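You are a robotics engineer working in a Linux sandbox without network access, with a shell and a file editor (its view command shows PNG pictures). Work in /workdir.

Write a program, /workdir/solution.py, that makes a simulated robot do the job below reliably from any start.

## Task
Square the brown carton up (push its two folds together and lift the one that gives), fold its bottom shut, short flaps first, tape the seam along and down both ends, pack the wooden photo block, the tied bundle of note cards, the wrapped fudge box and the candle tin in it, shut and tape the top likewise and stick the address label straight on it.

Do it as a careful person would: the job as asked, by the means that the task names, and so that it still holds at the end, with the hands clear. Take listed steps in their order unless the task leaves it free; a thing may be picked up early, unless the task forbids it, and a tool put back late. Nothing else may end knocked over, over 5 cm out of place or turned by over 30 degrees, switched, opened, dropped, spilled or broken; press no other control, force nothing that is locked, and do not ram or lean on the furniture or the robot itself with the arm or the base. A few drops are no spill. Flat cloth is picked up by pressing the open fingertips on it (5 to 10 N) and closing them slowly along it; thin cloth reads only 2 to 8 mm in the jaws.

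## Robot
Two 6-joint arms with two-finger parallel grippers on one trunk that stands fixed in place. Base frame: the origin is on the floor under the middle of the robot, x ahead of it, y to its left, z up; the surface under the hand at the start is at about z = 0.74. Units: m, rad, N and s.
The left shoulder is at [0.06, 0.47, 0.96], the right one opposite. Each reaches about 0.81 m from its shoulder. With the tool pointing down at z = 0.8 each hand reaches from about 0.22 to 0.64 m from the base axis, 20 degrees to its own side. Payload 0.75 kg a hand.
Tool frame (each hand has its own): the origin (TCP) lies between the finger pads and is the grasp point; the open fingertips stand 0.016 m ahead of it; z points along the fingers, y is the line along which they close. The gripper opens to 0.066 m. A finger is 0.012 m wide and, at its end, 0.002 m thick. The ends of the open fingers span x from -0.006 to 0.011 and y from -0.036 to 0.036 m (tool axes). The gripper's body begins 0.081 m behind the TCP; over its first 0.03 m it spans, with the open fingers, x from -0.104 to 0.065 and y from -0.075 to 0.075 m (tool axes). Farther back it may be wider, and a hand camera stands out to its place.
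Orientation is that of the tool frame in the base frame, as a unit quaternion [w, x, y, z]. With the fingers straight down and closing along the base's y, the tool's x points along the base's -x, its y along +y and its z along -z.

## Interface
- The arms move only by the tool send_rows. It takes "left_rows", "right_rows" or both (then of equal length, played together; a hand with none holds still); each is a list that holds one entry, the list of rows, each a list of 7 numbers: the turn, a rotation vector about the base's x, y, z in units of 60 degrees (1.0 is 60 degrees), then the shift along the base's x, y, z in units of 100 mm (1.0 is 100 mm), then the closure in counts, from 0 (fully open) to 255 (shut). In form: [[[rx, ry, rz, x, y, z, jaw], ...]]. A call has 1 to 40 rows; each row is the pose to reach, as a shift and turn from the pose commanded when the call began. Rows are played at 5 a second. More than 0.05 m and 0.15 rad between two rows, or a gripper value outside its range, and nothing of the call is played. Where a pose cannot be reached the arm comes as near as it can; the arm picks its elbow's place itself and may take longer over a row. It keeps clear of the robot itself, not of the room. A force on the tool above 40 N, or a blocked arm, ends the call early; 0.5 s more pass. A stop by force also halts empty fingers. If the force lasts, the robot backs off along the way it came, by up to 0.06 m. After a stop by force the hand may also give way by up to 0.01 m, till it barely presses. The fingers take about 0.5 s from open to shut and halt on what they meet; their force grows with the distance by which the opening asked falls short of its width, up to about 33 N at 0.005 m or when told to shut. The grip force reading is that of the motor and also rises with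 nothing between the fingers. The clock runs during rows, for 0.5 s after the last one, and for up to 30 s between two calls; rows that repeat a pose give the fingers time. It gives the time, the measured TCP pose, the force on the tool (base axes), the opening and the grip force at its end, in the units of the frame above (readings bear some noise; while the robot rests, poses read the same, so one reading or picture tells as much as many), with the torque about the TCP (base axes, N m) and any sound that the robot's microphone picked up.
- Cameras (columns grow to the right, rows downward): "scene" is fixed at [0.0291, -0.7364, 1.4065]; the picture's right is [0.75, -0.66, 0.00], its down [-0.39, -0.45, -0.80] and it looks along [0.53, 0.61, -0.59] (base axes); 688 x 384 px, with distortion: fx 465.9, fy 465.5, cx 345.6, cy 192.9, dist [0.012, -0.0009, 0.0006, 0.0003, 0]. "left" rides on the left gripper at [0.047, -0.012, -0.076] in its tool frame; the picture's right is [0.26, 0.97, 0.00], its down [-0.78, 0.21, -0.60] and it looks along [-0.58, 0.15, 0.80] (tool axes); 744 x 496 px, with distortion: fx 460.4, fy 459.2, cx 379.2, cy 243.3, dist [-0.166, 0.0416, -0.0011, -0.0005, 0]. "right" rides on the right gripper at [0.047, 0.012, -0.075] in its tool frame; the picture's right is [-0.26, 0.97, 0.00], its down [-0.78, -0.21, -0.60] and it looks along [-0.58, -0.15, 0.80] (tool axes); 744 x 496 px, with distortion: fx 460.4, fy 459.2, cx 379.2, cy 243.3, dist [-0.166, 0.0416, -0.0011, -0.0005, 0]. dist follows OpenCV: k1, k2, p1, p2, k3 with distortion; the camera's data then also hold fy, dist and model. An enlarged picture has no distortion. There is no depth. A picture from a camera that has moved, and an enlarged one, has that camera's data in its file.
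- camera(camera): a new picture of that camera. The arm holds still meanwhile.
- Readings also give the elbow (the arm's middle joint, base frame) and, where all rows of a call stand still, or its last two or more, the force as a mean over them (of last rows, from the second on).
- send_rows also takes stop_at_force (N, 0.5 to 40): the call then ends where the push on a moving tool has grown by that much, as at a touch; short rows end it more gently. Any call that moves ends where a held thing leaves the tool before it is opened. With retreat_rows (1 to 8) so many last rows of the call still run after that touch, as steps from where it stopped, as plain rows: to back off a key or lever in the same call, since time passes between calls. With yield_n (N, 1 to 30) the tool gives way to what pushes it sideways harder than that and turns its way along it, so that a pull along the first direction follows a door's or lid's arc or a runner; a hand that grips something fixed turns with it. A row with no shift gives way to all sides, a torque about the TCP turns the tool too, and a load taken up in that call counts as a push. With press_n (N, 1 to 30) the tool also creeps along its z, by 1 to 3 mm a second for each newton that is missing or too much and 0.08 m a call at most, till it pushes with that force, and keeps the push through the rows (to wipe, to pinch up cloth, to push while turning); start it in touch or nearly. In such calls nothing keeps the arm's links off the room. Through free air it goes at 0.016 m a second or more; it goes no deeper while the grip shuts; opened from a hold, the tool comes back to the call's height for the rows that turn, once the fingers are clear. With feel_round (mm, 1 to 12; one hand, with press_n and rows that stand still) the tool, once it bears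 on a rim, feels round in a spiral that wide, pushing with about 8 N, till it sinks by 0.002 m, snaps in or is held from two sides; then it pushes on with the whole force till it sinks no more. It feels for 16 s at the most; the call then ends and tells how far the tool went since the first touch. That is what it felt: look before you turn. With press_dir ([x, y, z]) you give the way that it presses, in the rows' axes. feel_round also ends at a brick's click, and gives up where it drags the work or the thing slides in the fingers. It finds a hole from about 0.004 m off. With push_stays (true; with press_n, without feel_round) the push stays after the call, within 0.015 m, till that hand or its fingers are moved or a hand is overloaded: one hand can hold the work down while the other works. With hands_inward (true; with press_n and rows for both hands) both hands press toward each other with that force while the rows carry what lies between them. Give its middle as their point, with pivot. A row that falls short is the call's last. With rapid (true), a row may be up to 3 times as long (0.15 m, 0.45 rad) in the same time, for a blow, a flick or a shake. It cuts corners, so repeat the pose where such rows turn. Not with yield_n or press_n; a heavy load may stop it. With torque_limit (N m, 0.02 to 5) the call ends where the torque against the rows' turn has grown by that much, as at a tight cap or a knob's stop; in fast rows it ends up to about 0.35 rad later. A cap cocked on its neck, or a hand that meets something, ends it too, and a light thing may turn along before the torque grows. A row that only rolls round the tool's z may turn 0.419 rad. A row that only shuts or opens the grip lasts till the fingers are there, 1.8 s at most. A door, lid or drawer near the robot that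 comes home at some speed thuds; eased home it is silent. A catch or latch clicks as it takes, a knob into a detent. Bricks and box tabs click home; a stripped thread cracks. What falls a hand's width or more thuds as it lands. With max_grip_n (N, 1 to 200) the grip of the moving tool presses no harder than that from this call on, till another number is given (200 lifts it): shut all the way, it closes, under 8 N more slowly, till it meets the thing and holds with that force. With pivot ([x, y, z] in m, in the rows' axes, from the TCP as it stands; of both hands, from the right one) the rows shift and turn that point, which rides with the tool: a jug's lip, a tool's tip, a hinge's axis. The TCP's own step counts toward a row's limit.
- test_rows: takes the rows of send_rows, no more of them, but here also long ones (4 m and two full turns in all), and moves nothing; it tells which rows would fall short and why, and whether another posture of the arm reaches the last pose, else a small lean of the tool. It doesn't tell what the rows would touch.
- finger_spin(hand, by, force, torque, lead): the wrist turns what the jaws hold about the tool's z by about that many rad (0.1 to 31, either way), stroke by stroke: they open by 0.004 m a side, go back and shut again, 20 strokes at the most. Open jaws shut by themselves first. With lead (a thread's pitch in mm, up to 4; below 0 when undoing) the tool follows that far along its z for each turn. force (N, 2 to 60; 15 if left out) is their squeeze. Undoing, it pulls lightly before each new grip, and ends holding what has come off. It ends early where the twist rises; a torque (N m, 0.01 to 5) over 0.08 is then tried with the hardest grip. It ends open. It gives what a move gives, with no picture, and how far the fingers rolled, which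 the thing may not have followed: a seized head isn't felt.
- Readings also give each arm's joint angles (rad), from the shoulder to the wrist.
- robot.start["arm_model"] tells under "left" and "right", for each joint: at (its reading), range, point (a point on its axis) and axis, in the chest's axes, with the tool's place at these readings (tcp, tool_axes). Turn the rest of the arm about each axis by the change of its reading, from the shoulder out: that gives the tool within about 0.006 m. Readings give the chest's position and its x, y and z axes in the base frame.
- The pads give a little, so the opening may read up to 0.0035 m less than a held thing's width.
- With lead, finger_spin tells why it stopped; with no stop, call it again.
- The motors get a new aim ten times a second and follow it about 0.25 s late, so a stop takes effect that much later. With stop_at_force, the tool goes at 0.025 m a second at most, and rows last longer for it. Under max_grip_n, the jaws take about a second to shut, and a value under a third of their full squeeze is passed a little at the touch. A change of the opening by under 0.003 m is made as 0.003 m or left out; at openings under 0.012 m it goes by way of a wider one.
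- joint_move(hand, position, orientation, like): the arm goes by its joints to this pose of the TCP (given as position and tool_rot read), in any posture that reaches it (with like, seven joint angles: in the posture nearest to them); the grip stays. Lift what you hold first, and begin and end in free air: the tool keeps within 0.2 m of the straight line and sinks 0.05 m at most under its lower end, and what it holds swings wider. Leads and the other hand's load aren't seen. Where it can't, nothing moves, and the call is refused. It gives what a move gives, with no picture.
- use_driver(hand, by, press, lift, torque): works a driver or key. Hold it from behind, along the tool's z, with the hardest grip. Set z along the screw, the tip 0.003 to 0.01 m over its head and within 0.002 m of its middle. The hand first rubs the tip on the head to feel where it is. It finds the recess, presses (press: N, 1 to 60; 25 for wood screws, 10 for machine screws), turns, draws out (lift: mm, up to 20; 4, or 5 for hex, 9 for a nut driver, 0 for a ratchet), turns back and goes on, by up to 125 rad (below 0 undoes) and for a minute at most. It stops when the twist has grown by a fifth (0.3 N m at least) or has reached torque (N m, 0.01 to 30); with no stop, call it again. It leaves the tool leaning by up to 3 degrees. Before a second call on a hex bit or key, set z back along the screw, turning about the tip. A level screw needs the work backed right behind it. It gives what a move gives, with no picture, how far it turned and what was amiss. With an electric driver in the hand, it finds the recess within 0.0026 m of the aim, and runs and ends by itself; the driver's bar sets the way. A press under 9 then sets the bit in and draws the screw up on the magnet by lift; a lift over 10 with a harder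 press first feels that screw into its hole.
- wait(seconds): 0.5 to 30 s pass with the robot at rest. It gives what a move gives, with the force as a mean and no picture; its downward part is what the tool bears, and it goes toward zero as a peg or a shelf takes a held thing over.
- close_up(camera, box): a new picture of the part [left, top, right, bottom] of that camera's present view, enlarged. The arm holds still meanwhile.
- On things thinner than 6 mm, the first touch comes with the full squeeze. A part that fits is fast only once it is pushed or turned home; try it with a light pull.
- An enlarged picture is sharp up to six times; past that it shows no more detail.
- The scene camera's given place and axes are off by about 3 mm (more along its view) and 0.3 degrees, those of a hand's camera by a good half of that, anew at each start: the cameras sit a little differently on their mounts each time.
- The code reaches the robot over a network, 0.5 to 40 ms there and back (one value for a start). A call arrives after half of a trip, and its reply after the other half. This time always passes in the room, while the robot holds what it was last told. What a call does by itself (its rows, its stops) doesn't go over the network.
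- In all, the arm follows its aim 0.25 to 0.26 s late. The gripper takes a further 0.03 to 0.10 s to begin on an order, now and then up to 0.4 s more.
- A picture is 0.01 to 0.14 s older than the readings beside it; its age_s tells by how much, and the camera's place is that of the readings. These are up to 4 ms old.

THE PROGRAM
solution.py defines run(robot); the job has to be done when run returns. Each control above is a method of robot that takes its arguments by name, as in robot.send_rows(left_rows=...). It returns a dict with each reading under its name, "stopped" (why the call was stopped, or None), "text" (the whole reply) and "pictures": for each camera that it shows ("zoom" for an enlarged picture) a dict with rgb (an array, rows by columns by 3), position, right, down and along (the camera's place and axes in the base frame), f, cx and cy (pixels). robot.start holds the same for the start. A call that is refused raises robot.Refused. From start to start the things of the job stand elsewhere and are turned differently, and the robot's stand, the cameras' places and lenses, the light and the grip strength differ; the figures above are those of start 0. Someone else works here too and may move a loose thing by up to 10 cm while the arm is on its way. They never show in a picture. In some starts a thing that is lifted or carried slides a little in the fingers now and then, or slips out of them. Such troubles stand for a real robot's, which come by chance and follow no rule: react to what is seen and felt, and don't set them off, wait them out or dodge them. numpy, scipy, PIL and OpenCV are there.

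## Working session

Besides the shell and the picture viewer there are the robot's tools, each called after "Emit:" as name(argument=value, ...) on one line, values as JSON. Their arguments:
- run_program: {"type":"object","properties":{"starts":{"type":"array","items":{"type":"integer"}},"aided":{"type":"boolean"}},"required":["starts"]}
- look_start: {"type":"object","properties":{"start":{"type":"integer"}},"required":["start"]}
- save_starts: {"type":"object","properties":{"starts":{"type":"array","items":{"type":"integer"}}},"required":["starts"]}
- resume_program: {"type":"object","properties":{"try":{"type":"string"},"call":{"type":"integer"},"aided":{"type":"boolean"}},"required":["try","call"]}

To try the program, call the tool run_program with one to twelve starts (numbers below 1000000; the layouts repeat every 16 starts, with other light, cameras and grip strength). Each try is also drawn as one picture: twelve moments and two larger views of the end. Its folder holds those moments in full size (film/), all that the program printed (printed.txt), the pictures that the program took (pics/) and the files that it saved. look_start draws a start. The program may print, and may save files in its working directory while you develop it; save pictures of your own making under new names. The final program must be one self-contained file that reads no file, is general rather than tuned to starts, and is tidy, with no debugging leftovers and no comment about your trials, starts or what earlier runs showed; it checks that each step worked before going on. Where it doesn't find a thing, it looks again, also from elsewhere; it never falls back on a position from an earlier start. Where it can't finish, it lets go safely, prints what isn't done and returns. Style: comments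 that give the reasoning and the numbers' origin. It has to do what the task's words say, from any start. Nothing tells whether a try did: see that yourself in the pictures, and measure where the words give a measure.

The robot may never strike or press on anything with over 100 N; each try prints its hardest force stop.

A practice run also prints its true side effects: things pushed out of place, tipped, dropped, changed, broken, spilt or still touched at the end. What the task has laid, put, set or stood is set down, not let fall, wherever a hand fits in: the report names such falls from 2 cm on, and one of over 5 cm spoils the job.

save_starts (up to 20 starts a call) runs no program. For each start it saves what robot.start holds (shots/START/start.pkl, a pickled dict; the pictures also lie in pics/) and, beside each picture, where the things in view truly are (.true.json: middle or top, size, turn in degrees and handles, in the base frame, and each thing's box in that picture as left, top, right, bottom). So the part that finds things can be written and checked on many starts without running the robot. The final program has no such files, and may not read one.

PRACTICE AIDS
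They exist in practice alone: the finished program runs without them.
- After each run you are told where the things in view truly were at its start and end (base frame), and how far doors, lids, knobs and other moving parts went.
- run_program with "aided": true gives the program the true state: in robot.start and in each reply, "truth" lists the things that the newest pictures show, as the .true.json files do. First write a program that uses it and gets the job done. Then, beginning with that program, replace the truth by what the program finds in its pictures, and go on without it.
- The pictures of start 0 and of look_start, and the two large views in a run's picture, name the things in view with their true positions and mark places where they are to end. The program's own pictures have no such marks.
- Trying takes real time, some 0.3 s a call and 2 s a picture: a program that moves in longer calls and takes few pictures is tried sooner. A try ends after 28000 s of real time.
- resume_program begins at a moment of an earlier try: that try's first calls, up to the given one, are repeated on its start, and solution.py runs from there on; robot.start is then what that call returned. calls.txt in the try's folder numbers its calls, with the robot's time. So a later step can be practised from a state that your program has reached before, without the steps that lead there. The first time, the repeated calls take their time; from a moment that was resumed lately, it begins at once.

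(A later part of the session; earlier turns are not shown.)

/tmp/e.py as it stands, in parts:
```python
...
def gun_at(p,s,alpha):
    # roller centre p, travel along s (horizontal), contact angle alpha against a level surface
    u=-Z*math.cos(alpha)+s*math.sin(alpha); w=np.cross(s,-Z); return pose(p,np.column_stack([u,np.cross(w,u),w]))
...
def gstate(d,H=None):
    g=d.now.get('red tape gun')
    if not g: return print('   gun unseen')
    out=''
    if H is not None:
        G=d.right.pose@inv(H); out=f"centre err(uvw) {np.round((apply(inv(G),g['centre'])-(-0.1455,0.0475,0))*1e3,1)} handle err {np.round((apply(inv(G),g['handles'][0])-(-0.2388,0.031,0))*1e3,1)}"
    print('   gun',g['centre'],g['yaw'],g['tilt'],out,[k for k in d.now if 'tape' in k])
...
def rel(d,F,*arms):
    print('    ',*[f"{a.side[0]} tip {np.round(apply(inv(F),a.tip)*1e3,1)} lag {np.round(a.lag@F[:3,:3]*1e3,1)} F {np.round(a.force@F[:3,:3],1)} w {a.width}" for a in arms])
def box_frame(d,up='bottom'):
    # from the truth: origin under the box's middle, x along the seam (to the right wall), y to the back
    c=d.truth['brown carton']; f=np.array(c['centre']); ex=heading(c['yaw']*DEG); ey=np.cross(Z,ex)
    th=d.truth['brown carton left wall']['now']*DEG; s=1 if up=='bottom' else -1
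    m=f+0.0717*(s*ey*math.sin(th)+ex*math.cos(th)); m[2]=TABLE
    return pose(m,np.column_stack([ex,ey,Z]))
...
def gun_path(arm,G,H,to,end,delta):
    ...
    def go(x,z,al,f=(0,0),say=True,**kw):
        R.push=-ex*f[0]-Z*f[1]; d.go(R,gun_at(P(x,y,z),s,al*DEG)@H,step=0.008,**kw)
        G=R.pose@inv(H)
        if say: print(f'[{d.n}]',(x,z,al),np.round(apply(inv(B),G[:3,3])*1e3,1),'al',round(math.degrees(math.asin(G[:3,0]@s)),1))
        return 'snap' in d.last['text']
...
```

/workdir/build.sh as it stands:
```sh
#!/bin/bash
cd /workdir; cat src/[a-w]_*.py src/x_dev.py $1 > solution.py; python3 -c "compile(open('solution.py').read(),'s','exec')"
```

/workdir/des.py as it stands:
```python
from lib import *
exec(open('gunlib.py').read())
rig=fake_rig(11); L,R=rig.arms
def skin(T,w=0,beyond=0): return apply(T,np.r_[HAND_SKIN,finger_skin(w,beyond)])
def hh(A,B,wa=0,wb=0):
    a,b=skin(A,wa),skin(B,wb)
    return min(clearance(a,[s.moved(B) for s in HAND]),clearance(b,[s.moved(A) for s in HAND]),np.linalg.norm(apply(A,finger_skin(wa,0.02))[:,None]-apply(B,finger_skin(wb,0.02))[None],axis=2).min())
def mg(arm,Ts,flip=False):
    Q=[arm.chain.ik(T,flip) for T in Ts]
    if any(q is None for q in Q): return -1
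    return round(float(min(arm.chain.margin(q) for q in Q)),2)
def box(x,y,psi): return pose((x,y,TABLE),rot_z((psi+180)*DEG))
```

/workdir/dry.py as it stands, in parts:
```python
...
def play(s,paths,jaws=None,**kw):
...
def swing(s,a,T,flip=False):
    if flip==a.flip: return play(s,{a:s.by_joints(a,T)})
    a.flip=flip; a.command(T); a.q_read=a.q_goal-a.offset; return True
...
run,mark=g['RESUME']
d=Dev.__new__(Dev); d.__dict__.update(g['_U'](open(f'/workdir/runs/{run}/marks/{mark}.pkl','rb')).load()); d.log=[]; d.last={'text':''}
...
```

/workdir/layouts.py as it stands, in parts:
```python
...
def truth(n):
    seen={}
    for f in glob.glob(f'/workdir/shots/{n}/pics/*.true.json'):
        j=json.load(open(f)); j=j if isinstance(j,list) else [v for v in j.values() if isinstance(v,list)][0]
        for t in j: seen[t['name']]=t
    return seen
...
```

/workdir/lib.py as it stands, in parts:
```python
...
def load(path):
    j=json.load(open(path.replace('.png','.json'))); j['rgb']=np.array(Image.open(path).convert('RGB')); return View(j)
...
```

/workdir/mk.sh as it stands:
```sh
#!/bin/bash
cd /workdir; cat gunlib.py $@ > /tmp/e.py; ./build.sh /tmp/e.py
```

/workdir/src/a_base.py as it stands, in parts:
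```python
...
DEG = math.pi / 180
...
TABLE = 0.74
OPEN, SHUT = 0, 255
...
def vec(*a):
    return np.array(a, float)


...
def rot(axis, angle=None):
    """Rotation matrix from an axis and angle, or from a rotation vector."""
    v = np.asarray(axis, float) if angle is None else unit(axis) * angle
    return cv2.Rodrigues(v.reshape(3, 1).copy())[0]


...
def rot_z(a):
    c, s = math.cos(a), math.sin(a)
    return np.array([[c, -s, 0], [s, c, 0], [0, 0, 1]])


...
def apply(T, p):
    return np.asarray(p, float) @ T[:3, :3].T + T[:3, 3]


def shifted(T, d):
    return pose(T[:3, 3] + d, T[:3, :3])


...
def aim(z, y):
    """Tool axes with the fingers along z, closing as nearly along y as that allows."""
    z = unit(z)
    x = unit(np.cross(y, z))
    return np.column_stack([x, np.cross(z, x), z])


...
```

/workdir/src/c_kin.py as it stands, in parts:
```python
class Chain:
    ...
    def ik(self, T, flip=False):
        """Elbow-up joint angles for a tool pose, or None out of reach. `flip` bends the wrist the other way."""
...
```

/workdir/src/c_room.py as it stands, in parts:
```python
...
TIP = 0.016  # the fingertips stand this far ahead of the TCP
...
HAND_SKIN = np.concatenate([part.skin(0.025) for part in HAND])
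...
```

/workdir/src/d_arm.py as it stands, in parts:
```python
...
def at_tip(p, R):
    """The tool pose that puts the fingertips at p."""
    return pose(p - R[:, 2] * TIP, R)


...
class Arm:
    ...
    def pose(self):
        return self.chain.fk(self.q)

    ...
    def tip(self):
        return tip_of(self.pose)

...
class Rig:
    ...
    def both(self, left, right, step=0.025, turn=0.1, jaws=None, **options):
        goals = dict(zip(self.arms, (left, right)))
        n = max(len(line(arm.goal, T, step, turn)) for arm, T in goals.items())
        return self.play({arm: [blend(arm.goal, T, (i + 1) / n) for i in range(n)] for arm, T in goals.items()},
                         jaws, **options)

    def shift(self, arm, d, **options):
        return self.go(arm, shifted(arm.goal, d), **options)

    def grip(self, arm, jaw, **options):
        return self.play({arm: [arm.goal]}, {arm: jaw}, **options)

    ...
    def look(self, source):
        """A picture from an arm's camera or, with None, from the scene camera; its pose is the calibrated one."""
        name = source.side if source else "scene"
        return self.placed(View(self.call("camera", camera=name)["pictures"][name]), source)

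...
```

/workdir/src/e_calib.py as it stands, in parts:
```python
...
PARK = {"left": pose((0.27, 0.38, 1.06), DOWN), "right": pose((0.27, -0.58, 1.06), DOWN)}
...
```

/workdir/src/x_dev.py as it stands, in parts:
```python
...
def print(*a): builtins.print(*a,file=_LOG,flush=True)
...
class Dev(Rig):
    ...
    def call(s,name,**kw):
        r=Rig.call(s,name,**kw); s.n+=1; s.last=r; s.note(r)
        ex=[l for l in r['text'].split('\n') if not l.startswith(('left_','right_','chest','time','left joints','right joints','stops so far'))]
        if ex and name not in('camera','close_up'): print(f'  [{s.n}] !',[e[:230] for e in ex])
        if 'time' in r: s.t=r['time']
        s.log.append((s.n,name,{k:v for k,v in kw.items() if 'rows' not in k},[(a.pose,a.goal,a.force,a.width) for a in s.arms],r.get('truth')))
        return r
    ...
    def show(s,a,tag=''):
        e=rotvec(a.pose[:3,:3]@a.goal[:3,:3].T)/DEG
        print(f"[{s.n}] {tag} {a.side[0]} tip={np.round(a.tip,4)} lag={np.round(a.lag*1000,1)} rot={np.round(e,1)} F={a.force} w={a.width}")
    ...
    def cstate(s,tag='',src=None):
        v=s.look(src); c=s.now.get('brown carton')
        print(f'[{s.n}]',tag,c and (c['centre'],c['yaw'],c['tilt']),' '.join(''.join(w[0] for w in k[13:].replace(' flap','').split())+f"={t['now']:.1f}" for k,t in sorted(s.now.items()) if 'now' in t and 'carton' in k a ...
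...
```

View /workdir/v/m.png

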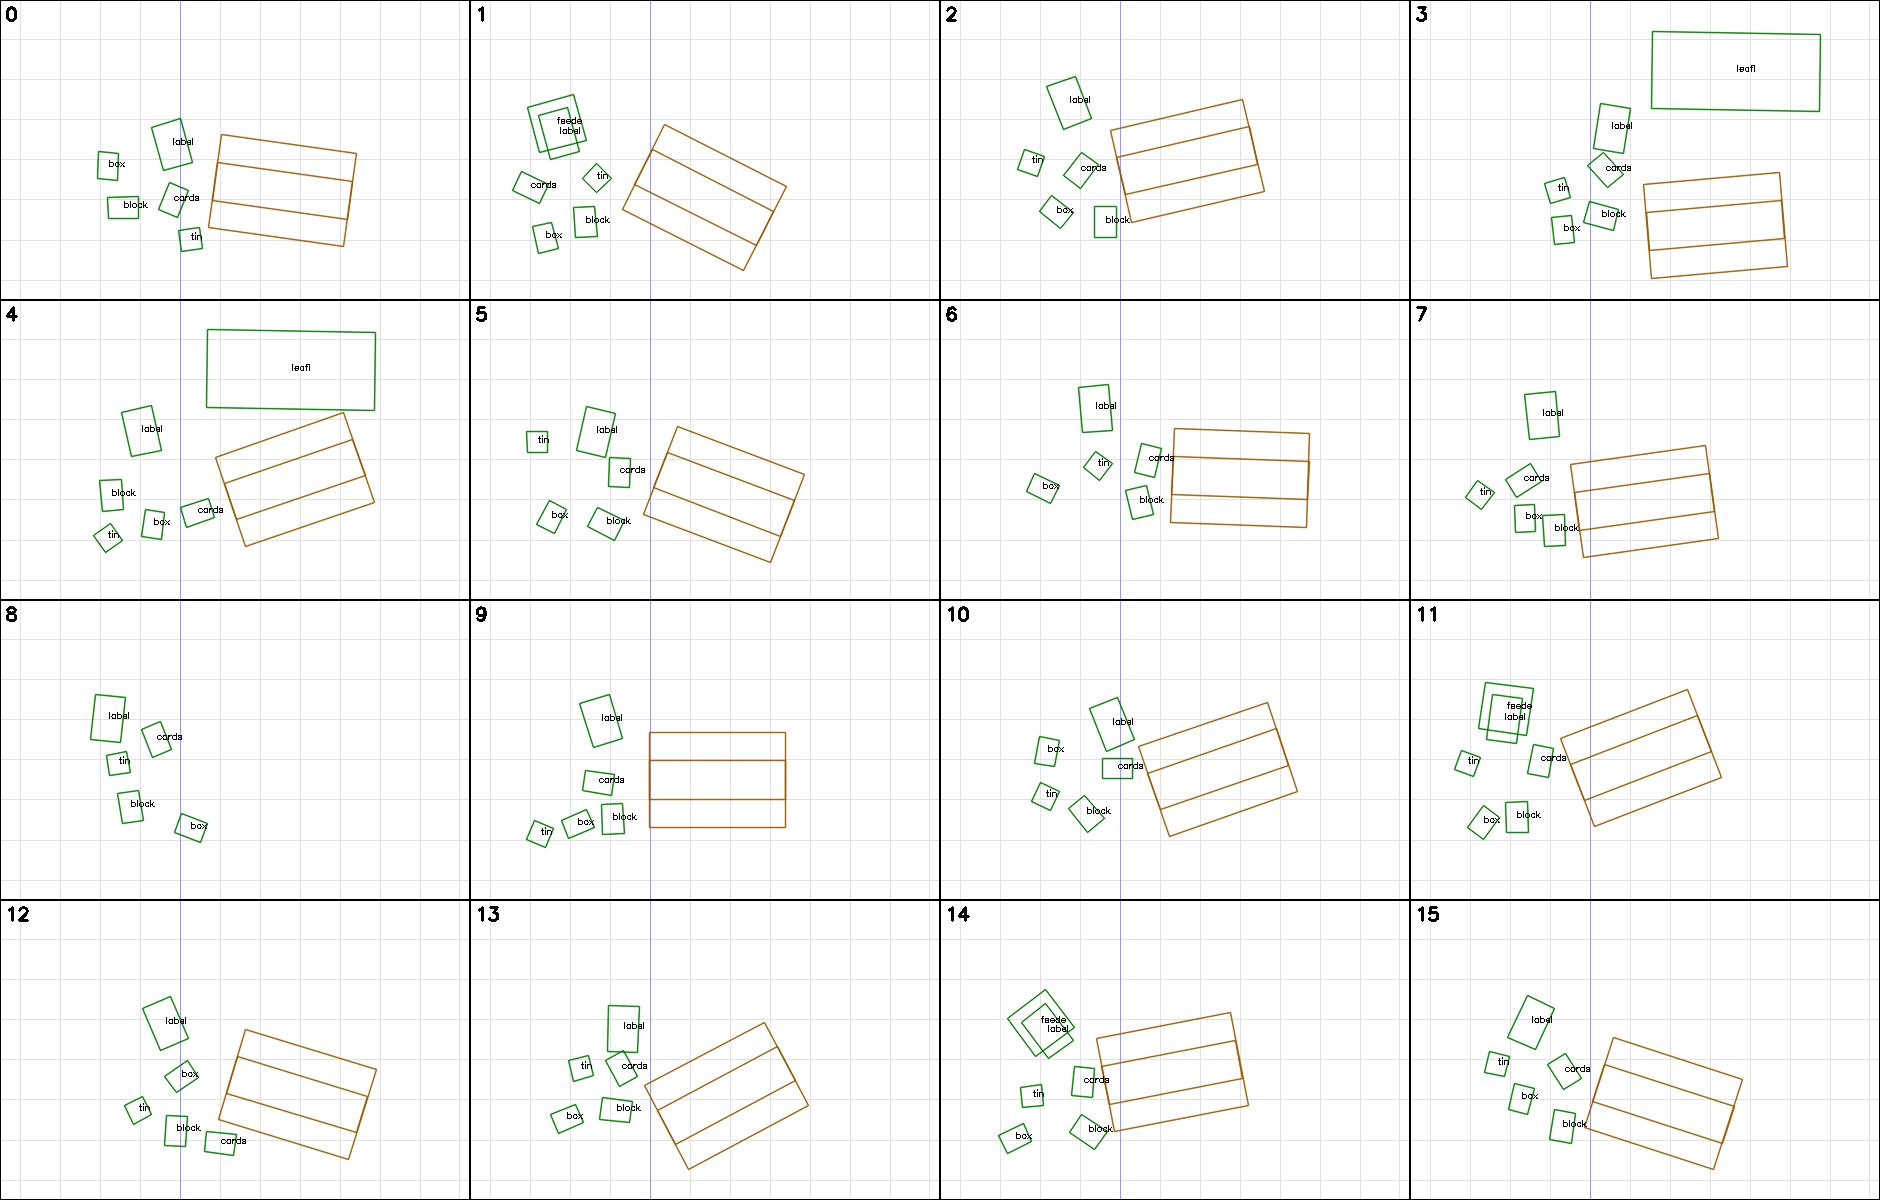

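```bash
cd /workdir && cat > t6.py <<'E'
from des import *
def hand(s,x,y,z,psi,phi,lam,cam):
    # s=-1 left; phi roll; lam lean toward box's +z; cam=+1: camera toward the box's +z
    M=pose((x,y,z),rot_z((psi+180)*DEG)@rot(X,phi*DEG))
    zt=-vec(s*math.cos(lam*DEG),0,math.sin(lam*DEG)); Rm=aim(zt,Y)
    if Rm[2,0]*cam<0: Rm=Rm@rot_z(math.pi)
    return M@at_tip(vec(s*0.1035,0,0),Rm)
def path(s,keys,cam):
    K=np.array(keys,float); out=[]
    for a,b in zip(K,K[1:]):
        for t in np.linspace(0,1,12): out.append(hand(s,*(a+(b-a)*t),cam))
    return out
for xm,ym,pm,pe,ye in ((0.40,-0.05,90,90,-0.05),(0.38,-0.02,100,130,-0.01),(0.38,-0.01,130,130,-0.01),(0.38,-0.01,115,130,-0.01),(0.38,-0.01,110,110,-0.01)):
  print(xm,ym,pm,pe)
  for s,arm in((-1,L),(1,R)):
    for dirn in(1,-1):
      best=[]
      for cam in(1,-1):
        for flip in(False,True):
          for l0 in(10,20,30,40):
            for l1 in(10,20,30,40):
              keys=[(0.375,-0.01,0.84,130,0,l0),(xm,ym,0.885,pm,0,l0/2),(xm,ym,0.885,pm,dirn*180,-l1/2),(0.375,ye,0.809,pe,dirn*180,-l1)]
              Ts=path(s,keys,cam); Q=[arm.chain.ik(T,flip) for T in Ts]
              if any(q is None for q in Q) or np.abs(np.diff(Q,axis=0)).max()>1: continue
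              cl=min(apply(T,HAND_SKIN)[:,2].min() for T in Ts)-TABLE
              if cl<0.045: continue
              best.append((mg(arm,Ts,flip),cam,flip,l0,l1,round(cl,3)))
      print('  ',arm.side,dirn,sorted(best,reverse=True)[:3])
E
python3 t6.py
```

```text
0.4 -0.05 90 90
   left 1 [(0.48, -1, True, 30, 40, np.float64(0.061)), (0.47, -1, True, 20, 40, np.float64(0.061)), (0.45, -1, True, 10, 40, np.float64(0.05))]
   left -1 []
   right 1 [(0.31, 1, False, 40, 40, np.float64(0.068)), (0.31, 1, False, 40, 30, np.float64(0.053)), (0.31, -1, True, 40, 40, np.float64(0.061))]
   right -1 [(0.31, 1, True, 40, 40, np.float64(0.068)), (0.31, 1, True, 40, 30, np.float64(0.053)), (0.31, -1, False, 40, 40, np.float64(0.061))]
0.38 -0.02 100 130
   left 1 []
   left -1 []
   right 1 [(0.25, 1, False, 40, 40, np.float64(0.068)), (0.25, -1, True, 40, 40, np.float64(0.061)), (0.23, 1, False, 30, 40, np.float64(0.061))]
   right -1 [(0.25, 1, True, 40, 40, np.float64(0.068)), (0.25, -1, False, 40, 40, np.float64(0.061)), (0.23, 1, True, 30, 40, np.float64(0.061))]
0.38 -0.01 130 130
   left 1 [(0.05, 1, True, 40, 40, np.float64(0.068)), (0.05, 1, True, 40, 30, np.float64(0.053)), (0.02, 1, True, 30, 40, np.float64(0.061))]
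   left -1 [(0.05, -1, True, 40, 40, np.float64(0.061)), (0.05, -1, True, 30, 40, np.float64(0.061)), (0.05, -1, True, 20, 40, np.float64(0.061))]
   right 1 [(-0.0, 1, False, 40, 30, np.float64(0.053)), (-0.01, 1, False, 30, 30, np.float64(0.053)), (-0.04, 1, False, 40, 40, np.float64(0.068))]
   right -1 [(0.04, -1, False, 10, 40, np.float64(0.05)), (0.03, -1, False, 20, 40, np.float64(0.061)), (-0.0, -1, False, 30, 40, np.float64(0.061))]
0.38 -0.01 115 130
   left 1 []
   left -1 []
   right 1 [(0.25, 1, False, 40, 40, np.float64(0.068)), (0.23, 1, False, 30, 40, np.float64(0.061)), (0.17, 1, False, 40, 30, np.float64(0.053))]
   right -1 [(0.25, -1, False, 40, 40, np.float64(0.061)), (0.23, -1, False, 30, 40, np.float64(0.061)), (0.19, 1, True, 30, 40, np.float64(0.061))]
0.38 -0.01 110 110
   left 1 [(0.21, -1, True, 30, 40, np.float64(0.061)), (0.21, -1, True, 20, 40, np.float64(0.061)), (0.21, -1, True, 10, 40, np.float64(0.05))]
   left -1 []
   right 1 [(0.31, 1, False, 40, 40, np.float64(0.068)), (0.31, 1, False, 40, 30, np.float64(0.053)), (0.24, -1, True, 40, 40, np.float64(0.061))]
   right -1 [(0.31, -1, False, 40, 40, np.float64(0.061)), (0.24, 1, True, 40, 40, np.float64(0.068)), (0.23, 1, True, 30, 40, np.float64(0.061))]
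```

```bash
cd /workdir && cat > e27.py <<'E'
RESUME=('056_start11','taped')
def main(d,L,R):
    B=d.mem['B']; P=lambda *p:apply(B,p); ex,ey=B[:3,0],B[:3,1]; H=d.mem['H']; R.push=np.zeros(3)
    d.shift(L,Z*0.1); d.swing(L,PARK['left'])
    G=pose((0.47,-0.47,0),np.eye(3))
    t=[t for e in pickle.load(open('/workdir/runs/050_start11/log.pkl','rb')) for t in e[4] or [] if t['name']=='red tape gun'][0]; print(t)
    G=pose(t['centre'],rot_z(t['yaw']*DEG))@pose((0.1455,-0.0475,0))
    PP,A=gun_path(R,G,H,vec(0.42,-0.48,0),gun_at(P(0.2,0,0.125),-ex,0),7.5*DEG)
    d.go(R,gun_at(P(0.2,0,0.25),-ex,0)@H); d.go(R,A[-1]); d.play({R:A[::-1]}); d.show(R); d.look(R); gstate(d,H)
    R.load=0.4; d.play({R:PP[:7:-1]}); d.show(R); d.look(R); gstate(d,H)
    R.load=0; d.play({R:PP[7::-1]}); d.show(R); d.grip(R,OPEN); d.shift(R,Z*0.06); d.look(R); gstate(d); d.shift(R,Z*0.14)
    R.push_at=vec(0,0,TIP); d.swing(R,PARK['right']); d.cstate(); d.mark('gundown')
    B=box_frame(d); print(B[:3,3])
    def hand(s,x,y,z,psi,phi,lam,off=0):
        M=pose((x,y,z),rot_z((psi+180)*DEG)@rot(X,phi*DEG))
        Rm=aim(-vec(s*math.cos(lam*DEG),0,math.sin(lam*DEG)),Y)
        if Rm[2,0]*s<0: Rm=Rm@rot_z(math.pi)
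        return M@at_tip(vec(s*(0.1035+off),0,0),Rm),M[:3,0]
    k0=vec(B[0,3],B[1,3],0.84,math.degrees(math.atan2(B[1,0],B[0,0]))+180,0,30)
    up=lambda s:shifted(hand(s,*k0,0.04)[0],Z*0.15)
    d.swing(R,up(1)); d.swing(L,up(-1),True); print(L.q,R.q)
    d.both(hand(-1,*k0,0.04)[0],hand(1,*k0,0.04)[0],jaws={L:OPEN,R:OPEN}); d.both(hand(-1,*k0,0.004)[0],hand(1,*k0,0.004)[0],step=0.01); rel(d,B,L,R); d.cstate()
    f=10
    def to(k1,n):
        nonlocal k0
        ks=[k0+(k1-k0)*(i+1)/n for i in range(n)]; k0=k1; e=hand(1,*ks[n//2])[1]; L.push,R.push=e*f,-e*f
        d.play({L:[hand(-1,*k)[0] for k in ks],R:[hand(1,*k)[0] for k in ks]}); d.cstate(k1); rel(d,pose(k1[:3],rot_z((k1[3]+180)*DEG)),L,R)
    to(k0,3); to(k0+vec(0,0,0.03,0,0,0),5); to(vec(0.39,-0.03,0.88,110,0,22),8); to(vec(0.4,-0.05,0.885,90,0,15),8)
    to(vec(0.4,-0.05,0.885,90,90,0),14); to(vec(0.4,-0.05,0.885,90,180,-18),14); to(vec(0.375,-0.05,0.83,90,180,-38),8); to(vec(0.375,-0.05,0.808,90,180,-38),6)
    L.push=R.push=np.zeros(3); d.both(hand(-1,*k0,0.0)[0],hand(1,*k0,0.0)[0]); d.both(hand(-1,*k0,0.04)[0],hand(1,*k0,0.04)[0],step=0.01); d.both(shifted(L.goal,Z*0.15),shifted(R.goal,Z*0.15))
    d.swing(L,PARK['left']); d.swing(R,PARK['right']); d.cstate('up'); print(d.truth['brown carton'],d.truth.get('brown carton inside')); d.mark('upright')
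E
./mk.sh e27.py && python3 dry.py
```

```text
  line R.load=0.4; d.play({R:PP[:7:-1]}); d.show(R); d.look(R); gstate(d,H) right margin 0.12 q=[-0.07  0.4   2.13  2.96 -0.53 -1.05]
  line R.load=0; d.play({R:PP[7::-1]}); d.show(R); d.grip(R,OPEN); d.shift(R, right margin 0.04 q=[-0.12  0.41  2.15  3.03 -0.46 -1.1 ]
  line R.load=0; d.play({R:PP[7::-1]}); d.show(R); d.grip(R,OPEN); d.shift(R, right margin 0.10 q=[-0.25  0.3   2.04  2.98 -0.74 -0.43]
  line R.load=0; d.play({R:PP[7::-1]}); d.show(R); d.grip(R,OPEN); d.shift(R, right margin 0.05 q=[-0.25  0.06  1.83  3.02 -1.18 -0.51]
  line d.both(hand(-1,*k0,0.04)[0],hand(1,*k0,0.04)[0],jaws={L:OPEN,R:OPEN}); left margin 0.09 q=[-1.12 -0.15  2.4  -0.89 -0.23  0.77]
dry ok
```

```bash
cd /workdir && sed -i 's/        Rm=aim(-vec(s\*math.cos(lam/        lam=lam*0.6 if s<0 and lam>0 else lam\n        Rm=aim(-vec(s*math.cos(lam/' e27.py && ./mk.sh e27.py && python3 dry.py
```

```text
  line R.load=0.4; d.play({R:PP[:7:-1]}); d.show(R); d.look(R); gstate(d,H) right margin 0.12 q=[-0.07  0.4   2.13  2.96 -0.53 -1.05]
  line R.load=0; d.play({R:PP[7::-1]}); d.show(R); d.grip(R,OPEN); d.shift(R, right margin 0.04 q=[-0.12  0.41  2.15  3.03 -0.46 -1.1 ]
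  line R.load=0; d.play({R:PP[7::-1]}); d.show(R); d.grip(R,OPEN); d.shift(R, right margin 0.10 q=[-0.25  0.3   2.04  2.98 -0.74 -0.43]
  line R.load=0; d.play({R:PP[7::-1]}); d.show(R); d.grip(R,OPEN); d.shift(R, right margin 0.05 q=[-0.25  0.06  1.83  3.02 -1.18 -0.51]
dry ok
```

Emit:
resume_program(try="056_start11", call=272, aided=true)

```text
start 11: the program ran to its end; ended at 585 s after 42 calls; force stops 1, the hardest at 45 N; side effects: none; picture: runs/057_start11/film.png
truly, at the start (base frame, m): brown carton middle [0.48, -0.063, 0.742], turned -69.0 degrees; wooden photo block middle [0.357, 0.183, 0.752], turned -88.0 degrees; brown carton inside top [0.441, -0.078, 0.813], turned -69.0 degrees; tied bundle of note cards middle [0.498, 0.123, 0.75], turned -100.0 degrees; wrapped fudge box middle [0.344, 0.267, 0.757], turned 54.0 degrees; candle tin middle [0.491, 0.306, 0.757], turned -110.0 degrees; address label middle [0.602, 0.214, 0.815], turned -98.0 degrees; brown carton left bottom flap middle [0.395, -0.064, 0.748], turned to 0.0 degrees (shut 90.0, open 0.0); brown carton front bottom flap middle [0.402, -0.093, 0.742], turned to 0.0 degrees (shut 90.0, open 0.0); brown carton left wall middle [0.469, -0.035, 0.748], turned to 2.0 degrees (shut 90.0, open 0.0); label feeder middle [0.628, 0.21, 0.777], turned -98.0 degrees; brown carton back bottom flap middle [0.452, -0.224, 0.751], turned to 0.0 degrees (shut 90.0, open 0.0); brown carton back wall middle [0.53, -0.194, 0.751], turned to 178.0 degrees (shut 90.0, open 0.0); brown carton left top flap middle [0.544, -0.007, 0.748], turned to 0.0 degrees (shut 90.0, open 0.0); brown carton front top flap middle [0.559, -0.034, 0.742], turned to 0.0 degrees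 (shut 90.0, open 0.0)
truly, at the end (base frame, m): brown carton middle [0.464, -0.056, 0.79], turned -93.0 degrees; wooden photo block middle [0.357, 0.183, 0.752], turned -88.0 degrees; brown carton inside top [0.392, -0.053, 0.748], turned -93.0 degrees; tied bundle of note cards middle [0.498, 0.123, 0.75], turned -100.0 degrees; wrapped fudge box middle [0.344, 0.267, 0.757], turned 54.0 degrees; candle tin middle [0.491, 0.306, 0.757], turned -110.0 degrees; address label middle [0.602, 0.214, 0.815], turned -98.0 degrees; red tape gun middle [0.456, -0.557, 0.769], turned 15.0 degrees; brown carton left top flap middle [0.397, 0.043, 0.87], turned to 4.5 degrees (shut 90.0, open 0.0); brown carton left wall middle [0.397, 0.046, 0.79], turned to 87.7 degrees (shut 90.0, open 0.0)
truly, parts that move: brown carton left bottom flap turns from 90 (shut) to 0 (open) degrees: 0 at the start, 0 to 90 on the way, 89.8 at the end; brown carton front bottom flap turns from 90 (shut) to 0 (open) degrees: 0 at the start, 0 to 90.3 on the way, 90.1 at the end; brown carton left wall turns from 90 (shut) to 0 (open) degrees: 2 at the start, 2 to 87.8 on the way, 87.7 at the end; brown carton back bottom flap turns from 90 (shut) to 0 (open) degrees: 0 at the start, 0 to 90.3 on the way, 90.2 at the end; brown carton back wall turns from 90 (shut) to 0 (open) degrees: 178 at the start, 92.2 to 178 on the way, 92.3 at the end; brown carton left top flap turns from 90 (shut) to 0 (open) degrees: 0 at the start, 0 to 11.8 on the way, 4.5 at the end; brown carton front top flap turns from 90 (shut) to 0 (open) degrees: 0 at the start, 0 to 1.7 on the way, 1.1 at the end; brown carton right bottom flap turns from 90 (shut) to 0 (open) degrees: 90 at the start, 89.9 to 90 on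 the way, 89.9 at the end
```

```bash
cd /workdir && cut -c1-260 runs/057_start11/out.txt
```

```text
{'name': 'red tape gun', 'centre': [0.45, -0.559, 0.769], 'size': [0.307, 0.125, 0.058], 'yaw': 17.0, 'tilt': 0, 'foot_top_z': [0.74, 0.798], 'handles': [[0.365, -0.603, 0.769]]}
[277]  r tip=[ 0.4279 -0.4832  0.9273] lag=[ 0.1 -1.2  1.8] rot=[-0.5 -0.4  0.2] F=[-4.8 -1.8 -2.2] w=0.0218
   gun [0.399, -0.455, 0.894] 103.0 63 centre err(uvw) [ 6.   5.3 -3.9] handle err [ 5.8  5.6 -7.4] ['red tape gun']
[279]  r tip=[ 0.4203 -0.5151  0.7552] lag=[-0.3  1.6  2. ] rot=[-0.3 -0.2  0.5] F=[0.7 1.8 9.4] w=0.0218
   gun [0.418, -0.468, 0.771] 65.0 6 centre err(uvw) [ 2.2  4.2 -1.4] handle err [ 2.1  4.  -6.7] ['red tape gun']
[281]  r tip=[ 0.4207 -0.5836  0.7503] lag=[2.4 3.5 3.1] rot=[-0.1 -0.1  0.4] F=[-4.6  3.6  7.7] w=0.0225
   gun [0.456, -0.557, 0.769] 15.0 0  ['red tape gun']
[287]  ([0.313, -0.054, 0.859], -52.0, 90) bb=90.3 fb=90.1 lb=90.0 lw=87.7
== mark gundown call 287
[ 0.3712 -0.0122  0.74  ]
[-1.1312 -0.147   2.4932 -0.4619 -0.4913  0.3445] [0.367  0.7862 0.8804 1.0071 1.7805 1.3325]
     l tip [-108.9   -0.6   98.1] lag [-1.4 -0.6 -1.8] F [-3.7  0.1  2.5] w 0.0658 r tip [107.5  -0.4  96.5] lag [ 0.  -0.4 -3.5] F [ 2.6  8.7 -2.6] w 0.0657
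[292]  ([0.313, -0.054, 0.859], -52.0, 90) bb=90.3 fb=90.1 lb=90.0 lw=87.7 rb=90.0
[294] [  0.3712  -0.0122   0.84   128.       0.      30.    ] ([0.313, -0.056, 0.859], -50.0, 90) bb=90.3 fb=90.1 lb=90.0 lw=87.8 rb=90.0
     l tip [-106.4   -1.3   -4.1] lag [-2.8 -1.2 -3.8] F [-17.3  -0.1   3.6] w 0.0658 r tip [106.   -0.1  -3.1] lag [ 2.5 -0.1 -3.1] F [13.7  6.  -2.1] w 0.0657
[296] [  0.3712  -0.0122   0.87   128.       0.      30.    ] ([0.314, -0.057, 0.859], -50.0, 90) bb=90.3 fb=90.1 lb=90.0 lw=87.7 rb=90.0
     l tip [-105.8   -0.1   -3.2] lag [-2.2 -0.1 -3.1] F [-10.4  -1.9  -5.3] w 0.0658 r tip [107.    0.2  -2.1] lag [ 3.5  0.1 -2.1] F [13.6  2.  -2.3] w 0.0657
[298] [  0.39  -0.03   0.88 110.     0.    22.  ] ([0.324, -0.054, 0.866], -68.0, 90) bb=90.3 fb=90.1 lb=90.0 lw=87.7 rb=90.0
     l tip [-107.2    2.3   -4.6] lag [-3.7  2.1 -4.4] F [-16.3  -1.3   1.9] w 0.0658 r tip [104.   -1.7  -2.9] lag [ 0.5 -1.6 -2.8] F [12.3  6.  -1.8] w 0.0657
[300] [ 0.4   -0.05   0.885 90.     0.    15.   ] ([0.328, -0.052, 0.873], -88.0, 90) bb=90.3 fb=90.1 lb=90.0 lw=87.7 rb=89.9
     l tip [-105.    -0.2   -1.1] lag [-1.5 -0.3 -1. ] F [-13.3  -5.3   1.4] w 0.0658 r tip [104.7  -0.8  -2.8] lag [ 1.2 -0.8 -2.7] F [11.6  5.2 -3.1] w 0.0657
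[302] [ 0.4   -0.05   0.885 90.    90.     0.   ] ([0.409, -0.053, 0.813], -91.0, 2) bb=90.2 fb=90.1 lb=89.9 lw=87.7
     l tip [-104.1    1.2   -0.3] lag [-0.6  1.1 -0.3] F [-13.3  -4.5   2.5] w 0.0658 r tip [103.   -1.2  -2. ] lag [-0.5 -1.2 -1.9] F [12.7 -4.   2.4] w 0.0657
[304] [  0.4    -0.05    0.885  90.    180.    -18.   ] ([0.462, -0.054, 0.79], -93.0, 90) bb=90.2 fb=90.1 lb=89.9 lt=11.8 lw=87.7 rt=11.8
     l tip [-97.   -6.1   0.3] lag [ 6.5 -5.8  0.3] F [-0.1  4.9 -2.4] w 0.0658 r tip [96.5 -6.9  0.6] lag [-7.  -6.6  0.6] F [ 1.5  4.1 -2.6] w 0.0657
[306] [  0.375  -0.05    0.83   90.    180.    -38.   ] ([0.462, -0.054, 0.79], -92.0, 90) bb=90.2 lb=89.9 lt=11.0 lw=87.7 rt=1.7
     l tip [-106.2    6.4    5.2] lag [-2.8  6.2  5.1] F [-14.3  -2.6   0.1] w 0.0658 r tip [105.4   3.    2.2] lag [1.9 2.9 2.1] F [10.8  4.3  0.5] w 0.0657
  [307] ! ['stopped in row 6 (right hand): the force on the tool passed its limit at 45 N (the readings are from after the stop); the commanded pose is now the measured one']
[308] [  0.375  -0.05    0.808  90.    180.    -38.   ] ([0.463, -0.054, 0.79], -93.0, 90) bb=90.2 lb=89.9 lt=4.5 lw=87.7
     l tip [-109.3   14.8   19.1] lag [0. 0. 0.] F [ 0.1  0.7 -2.1] w 0.0657 r tip [105.3   4.9  24.1] lag [0. 0. 0.] F [1.4 0.4 1.4] w 0.0659
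[314] up ([0.464, -0.056, 0.79], -93.0, 90) lt=4.5 lw=87.7
{'name': 'brown carton', 'centre': [0.464, -0.056, 0.79], 'size': [0.2, 0.096, 0.004], 'yaw': -93.0, 'tilt': 90, 'foot_top_z': [0.742, 0.838]} {'name': 'brown carton inside', 'top': [0.392, -0.053, 0.748], 'size': [0.188, 0.128], 'yaw': -93.0}
== mark upright call 314
```

View /workdir/runs/057_start11/film.png

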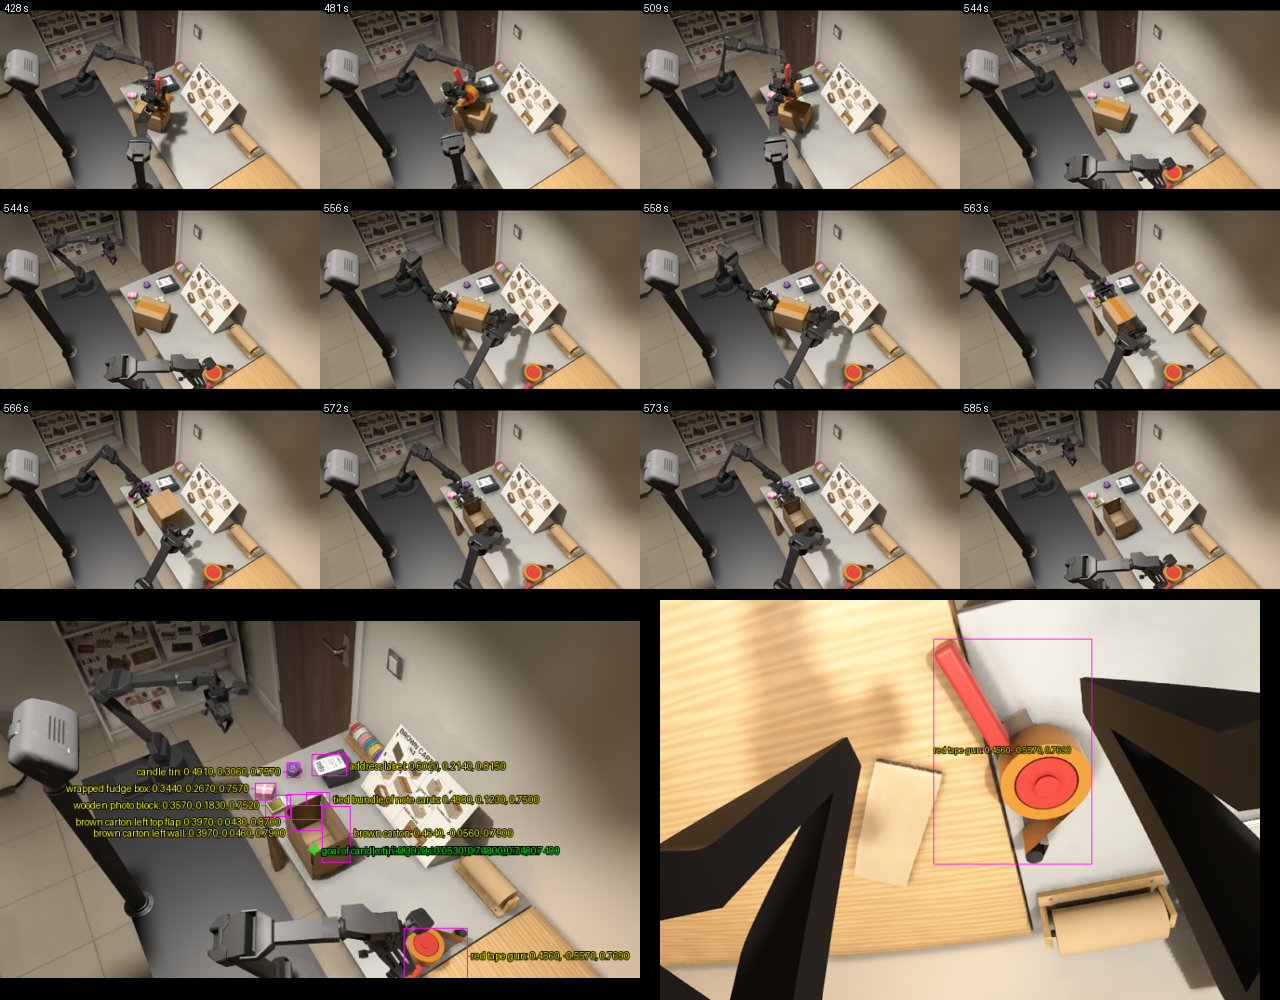

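```bash
cd /workdir && cat > e28.py <<'E'
RESUME=('057_start11','gundown')
def main(d,L,R):
    B=box_frame(d); print(B[:3,3])
    def hand(s,x,y,z,psi,phi,lam,off=0):
        M=pose((x,y,z),rot_z((psi+180)*DEG)@rot(X,phi*DEG))
        lam=lam*0.6 if s<0 and lam>0 else lam
        Rm=aim(-vec(s*math.cos(lam*DEG),0,math.sin(lam*DEG)),Y)
        if Rm[2,0]*s<0: Rm=Rm@rot_z(math.pi)
        return M@at_tip(vec(s*(0.1035+off),0,0),Rm),M[:3,0]
    k0=vec(B[0,3],B[1,3],0.85,math.degrees(math.atan2(B[1,0],B[0,0]))+180,0,30)
    up=lambda s:shifted(hand(s,*k0,0.04)[0],Z*0.15)
    d.swing(R,up(1)); d.swing(L,up(-1),True)
    d.both(hand(-1,*k0,0.04)[0],hand(1,*k0,0.04)[0],jaws={L:OPEN,R:OPEN}); d.both(hand(-1,*k0,0.004)[0],hand(1,*k0,0.004)[0],step=0.01); d.mark('near')
    def to(k1,n,f):
        nonlocal k0
        ks=[k0+(k1-k0)*(i+1)/n for i in range(n)]; k0=k1; e=hand(1,*ks[n//2])[1]; L.push,R.push=e*f,-e*f
        d.play({L:[hand(-1,*k)[0] for k in ks],R:[hand(1,*k)[0] for k in ks]}); d.look(None); c=d.now['brown carton']; print(f'[{d.n}]',f,k1[2:],'box z',round((c['centre'][2]-0.859)*1e3),c['tilt'],'tips',np.round((L.tip[2]-0.85)*1e3,1),np.round((R.tip[2]-0.85)*1e3,1),np.round(L.force@B[:3,:3],1),np.round(R.force@B[:3,:3],1))
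    for f,lam in ((10,30),(4,30),(10,15),(20,15)):
        k=k0.copy(); k[2]=0.85; k[5]=lam
        to(k,3,0); to(k,3,f)
        for i in range(3): to(k0+vec(0,0,0.006,0,0,0),2,f)
        d.call('wait',seconds=3); to(k0,1,f); to(k,3,f)
E
./mk.sh e28.py && python3 dry.py
```

```text
dry ok
```

Emit:
resume_program(try="057_start11", call=287, aided=true)

```text
start 11: the program ran to its end; ended at 602 s after 64 calls; force stops 0; side effects: parcel right is still touched; picture: runs/058_start11/film.png
truly, at the start (base frame, m): brown carton middle [0.48, -0.063, 0.742], turned -69.0 degrees; wooden photo block middle [0.357, 0.183, 0.752], turned -88.0 degrees; brown carton inside top [0.441, -0.078, 0.813], turned -69.0 degrees; tied bundle of note cards middle [0.498, 0.123, 0.75], turned -100.0 degrees; wrapped fudge box middle [0.344, 0.267, 0.757], turned 54.0 degrees; candle tin middle [0.491, 0.306, 0.757], turned -110.0 degrees; address label middle [0.602, 0.214, 0.815], turned -98.0 degrees; brown carton left bottom flap middle [0.395, -0.064, 0.748], turned to 0.0 degrees (shut 90.0, open 0.0); brown carton front bottom flap middle [0.402, -0.093, 0.742], turned to 0.0 degrees (shut 90.0, open 0.0); brown carton left wall middle [0.469, -0.035, 0.748], turned to 2.0 degrees (shut 90.0, open 0.0); label feeder middle [0.628, 0.21, 0.777], turned -98.0 degrees; brown carton back bottom flap middle [0.452, -0.224, 0.751], turned to 0.0 degrees (shut 90.0, open 0.0); brown carton back wall middle [0.53, -0.194, 0.751], turned to 178.0 degrees (shut 90.0, open 0.0); brown carton left top flap middle [0.544, -0.007, 0.748], turned to 0.0 degrees (shut 90.0, open 0.0); brown carton front top flap middle [0.559, -0.034, 0.742], turned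 to 0.0 degrees (shut 90.0, open 0.0)
truly, at the end (base frame, m): brown carton middle [0.312, -0.063, 0.859], turned -50.0 degrees; wooden photo block middle [0.357, 0.183, 0.752], turned -88.0 degrees; brown carton inside top [0.367, -0.017, 0.901], turned -50.0 degrees; tied bundle of note cards middle [0.498, 0.123, 0.75], turned -100.0 degrees; wrapped fudge box middle [0.344, 0.267, 0.757], turned 54.0 degrees; candle tin middle [0.491, 0.306, 0.757], turned -110.0 degrees; address label middle [0.602, 0.214, 0.815], turned -98.0 degrees; brown carton left wall middle [0.303, 0.059, 0.859], turned to 87.7 degrees (shut 90.0, open 0.0); brown carton right wall middle [0.434, -0.097, 0.859], turned to 87.7 degrees (shut 90.0, open 0.0); brown carton right bottom flap middle [0.412, -0.069, 0.903], turned to 89.7 degrees (shut 90.0, open 0.0); brown carton left bottom flap middle [0.325, 0.031, 0.903], turned to 89.7 degrees (shut 90.0, open 0.0); brown carton left top flap middle [0.303, 0.059, 0.779], turned to 0.0 degrees (shut 90.0, open 0.0); brown carton right top flap middle [0.434, -0.097, 0.779], turned to -0.0 degrees (shut 90.0, open 0.0); brown carton back bottom flap middle [0.398, 0.002, 0.907], turned to 90.0 degrees (shut 90.0, open 0.0); brown carton front bottom flap middle [0.339, -0.04, 0.907], turned to 90.0 degrees (shut 90.0, open 0.0); brown carton back wall middle [0.425, 0.025, 0.859], turned to 92.3 degrees (shut 90.0, open 0.0)
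truly, parts that move: brown carton left bottom flap turns from 90 (shut) to 0 (open) degrees: 0 at the start, 0 to 90 on the way, 89.7 at the end; brown carton front bottom flap turns from 90 (shut) to 0 (open) degrees: 0 at the start, 0 to 90.1 on the way, 90 at the end; brown carton left wall turns from 90 (shut) to 0 (open) degrees: 2 at the start, 2 to 87.8 on the way, 87.7 at the end; brown carton back bottom flap turns from 90 (shut) to 0 (open) degrees: 0 at the start, 0 to 90.3 on the way, 90 at the end; brown carton back wall turns from 90 (shut) to 0 (open) degrees: 178 at the start, 92.3 to 178 on the way, 92.3 at the end; brown carton left top flap turns from 90 (shut) to 0 (open) degrees: 0 at the start, 0 to 0 on the way, 0 at the end; brown carton front top flap turns from 90 (shut) to 0 (open) degrees: 0 at the start, 0 to 1.1 on the way, 1.1 at the end; brown carton back top flap turns from 90 (shut) to 0 (open) degrees: -0.2 at the start, -0.2 to -0.2 on the way, -0.2 at the end
```

```bash
cd /workdir && cut -c1-260 runs/058_start11/out.txt
```

```text
[ 0.3712 -0.0122  0.74  ]
== mark near call 291
[293] 0 [  0.85 128.     0.    30.  ] box z 0 90 tips -2.9 -2.8 [-5.4  0.8  3.3] [ 3.3  7.3 -2.4]
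[295] 10 [  0.85 128.     0.    30.  ] box z 0 90 tips -2.8 -2.3 [-15.5   0.    3.2] [14.8  8.7 -3.1]
[297] 10 [  0.856 128.      0.     30.   ] box z 0 90 tips 2.6 3.0 [-10.8   0.   -5.9] [15.7  4.5 -2.8]
[299] 10 [  0.862 128.      0.     30.   ] box z 0 90 tips 9.5 7.9 [-7.  -1.1 -4.1] [11.9  4.4 -2.7]
[301] 10 [  0.868 128.      0.     30.   ] box z 0 90 tips 14.5 12.9 [-8.4 -1.3 -5.2] [11.7  0.2 -3. ]
[304] 10 [  0.868 128.      0.     30.   ] box z 0 90 tips 14.9 14.4 [-8.7  0.1 -4.3] [11.9  1.5 -3.3]
[306] 10 [  0.85 128.     0.    30.  ] box z 1 90 tips -2.8 -0.4 [-15.    0.8   3.5] [12.3  0.   1.9]
[308] 0 [  0.85 128.     0.    30.  ] box z 0 90 tips -2.7 -2.4 [-5.1  0.9  4. ] [ 1.1 -5.8  1.8]
[310] 4 [  0.85 128.     0.    30.  ] box z 0 90 tips -3.3 -4.2 [-9.7  1.5  1.7] [ 4.8 -7.2  2.6]
[312] 4 [  0.856 128.      0.     30.   ] box z 0 90 tips 3.7 0.4 [-5.9 -0.1 -4.5] [ 9.2  3.6 -2.9]
[314] 4 [  0.862 128.      0.     30.   ] box z 0 90 tips 10.2 8.1 [-0.6 -0.3 -4.8] [ 6.1  5.7 -3.2]
[316] 4 [  0.868 128.      0.     30.   ] box z 0 90 tips 16.6 14.9 [-2.  -1.2 -4.3] [ 7.7  7.2 -2.4]
[319] 4 [  0.868 128.      0.     30.   ] box z 0 90 tips 16.3 15.7 [-1.8 -0.6 -3.6] [ 7.6  5.1 -1.1]
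[321] 4 [  0.85 128.     0.    30.  ] box z 0 90 tips -3.5 -0.2 [-10.7  -0.2   3.5] [6.3 1.1 1.4]
[323] 0 [  0.85 128.     0.    15.  ] box z 0 90 tips -2.0 1.0 [-2.9  0.9  3.4] [-2.5 -6.7  2. ]
[325] 10 [  0.85 128.     0.    15.  ] box z 0 90 tips -1.9 1.2 [-13.9   0.7   3.6] [ 9.6 -3.5  1.8]
[327] 10 [  0.856 128.      0.     15.   ] box z 4 90 tips 1.7 6.0 [-8.5 -0.5 -6.9] [13.2  8.  -3.2]
[329] 10 [  0.862 128.      0.     15.   ] box z 10 90 tips 7.5 10.4 [-8.1  1.  -6.5] [13.5  7.1 -3.7]
[331] 10 [  0.868 128.      0.     15.   ] box z 16 90 tips 15.4 16.1 [-7.2  0.  -6. ] [12.9  7.8 -3.6]
[334] 10 [  0.868 128.      0.     15.   ] box z 17 90 tips 15.6 17.0 [-7.4 -0.7 -5.8] [11.8  6.8 -3.2]
[336] 10 [  0.85 128.     0.    15.  ] box z 0 90 tips -1.9 1.3 [-13.8   0.7   4. ] [11.4 -4.4  2.4]
[338] 0 [  0.85 128.     0.    15.  ] box z 0 90 tips -1.6 0.6 [-3.4  0.9  2.7] [-0.1 -5.8  1.9]
  [339] ! ['stopped in row 4 (right hand): the arm was blocked (hand on something outside); the commanded pose is now the measured one']
[340] 20 [  0.85 128.     0.    15.  ] box z 0 90 tips -1.8 0.9 [-0.1 -0.3 -0.7] [ 1.1 -0.6  0.4]
  [341] ! ['stopped in row 3 (right hand): the arm was blocked (hand on something outside); the commanded pose is now the measured one']
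[342] 20 [  0.856 128.      0.     15.   ] box z 10 93 tips 5.0 15.3 [ 0.9 -0.1 -1.3] [-1.  -5.   1.5]
  [343] ! ['stopped in row 3 (right hand): the arm was blocked (hand on something outside); the commanded pose is now the measured one']
[344] 20 [  0.862 128.      0.     15.   ] box z 15 96 tips 12.9 18.2 [-1.4  0.3  2.1] [ 0.  -2.6  0.8]
  [345] ! ['stopped in row 3 (right hand): the arm was blocked (hand on something outside); the commanded pose is now the measured one']
[346] 20 [  0.868 128.      0.     15.   ] box z 5 90 tips 16.2 24.1 [-1.  -0.1  1.8] [-0.5 -3.1  1.3]
  [348] ! ['stopped in row 2 (right hand): the arm was blocked (hand on something outside); the commanded pose is now the measured one']
[349] 20 [  0.868 128.      0.     15.   ] box z 3 91 tips 18.2 25.0 [-0.6 -0.   1.1] [ 0.5  0.8 -0.1]
  [350] ! ['stopped in row 4 (right hand): the arm was blocked (hand on something outside); the commanded pose is now the measured one']
[351] 20 [  0.85 128.     0.    15.  ] box z 0 90 tips 13.3 23.8 [ 1.1 -0.7 -3.4] [ 0.1  2.4 -0.7]
```

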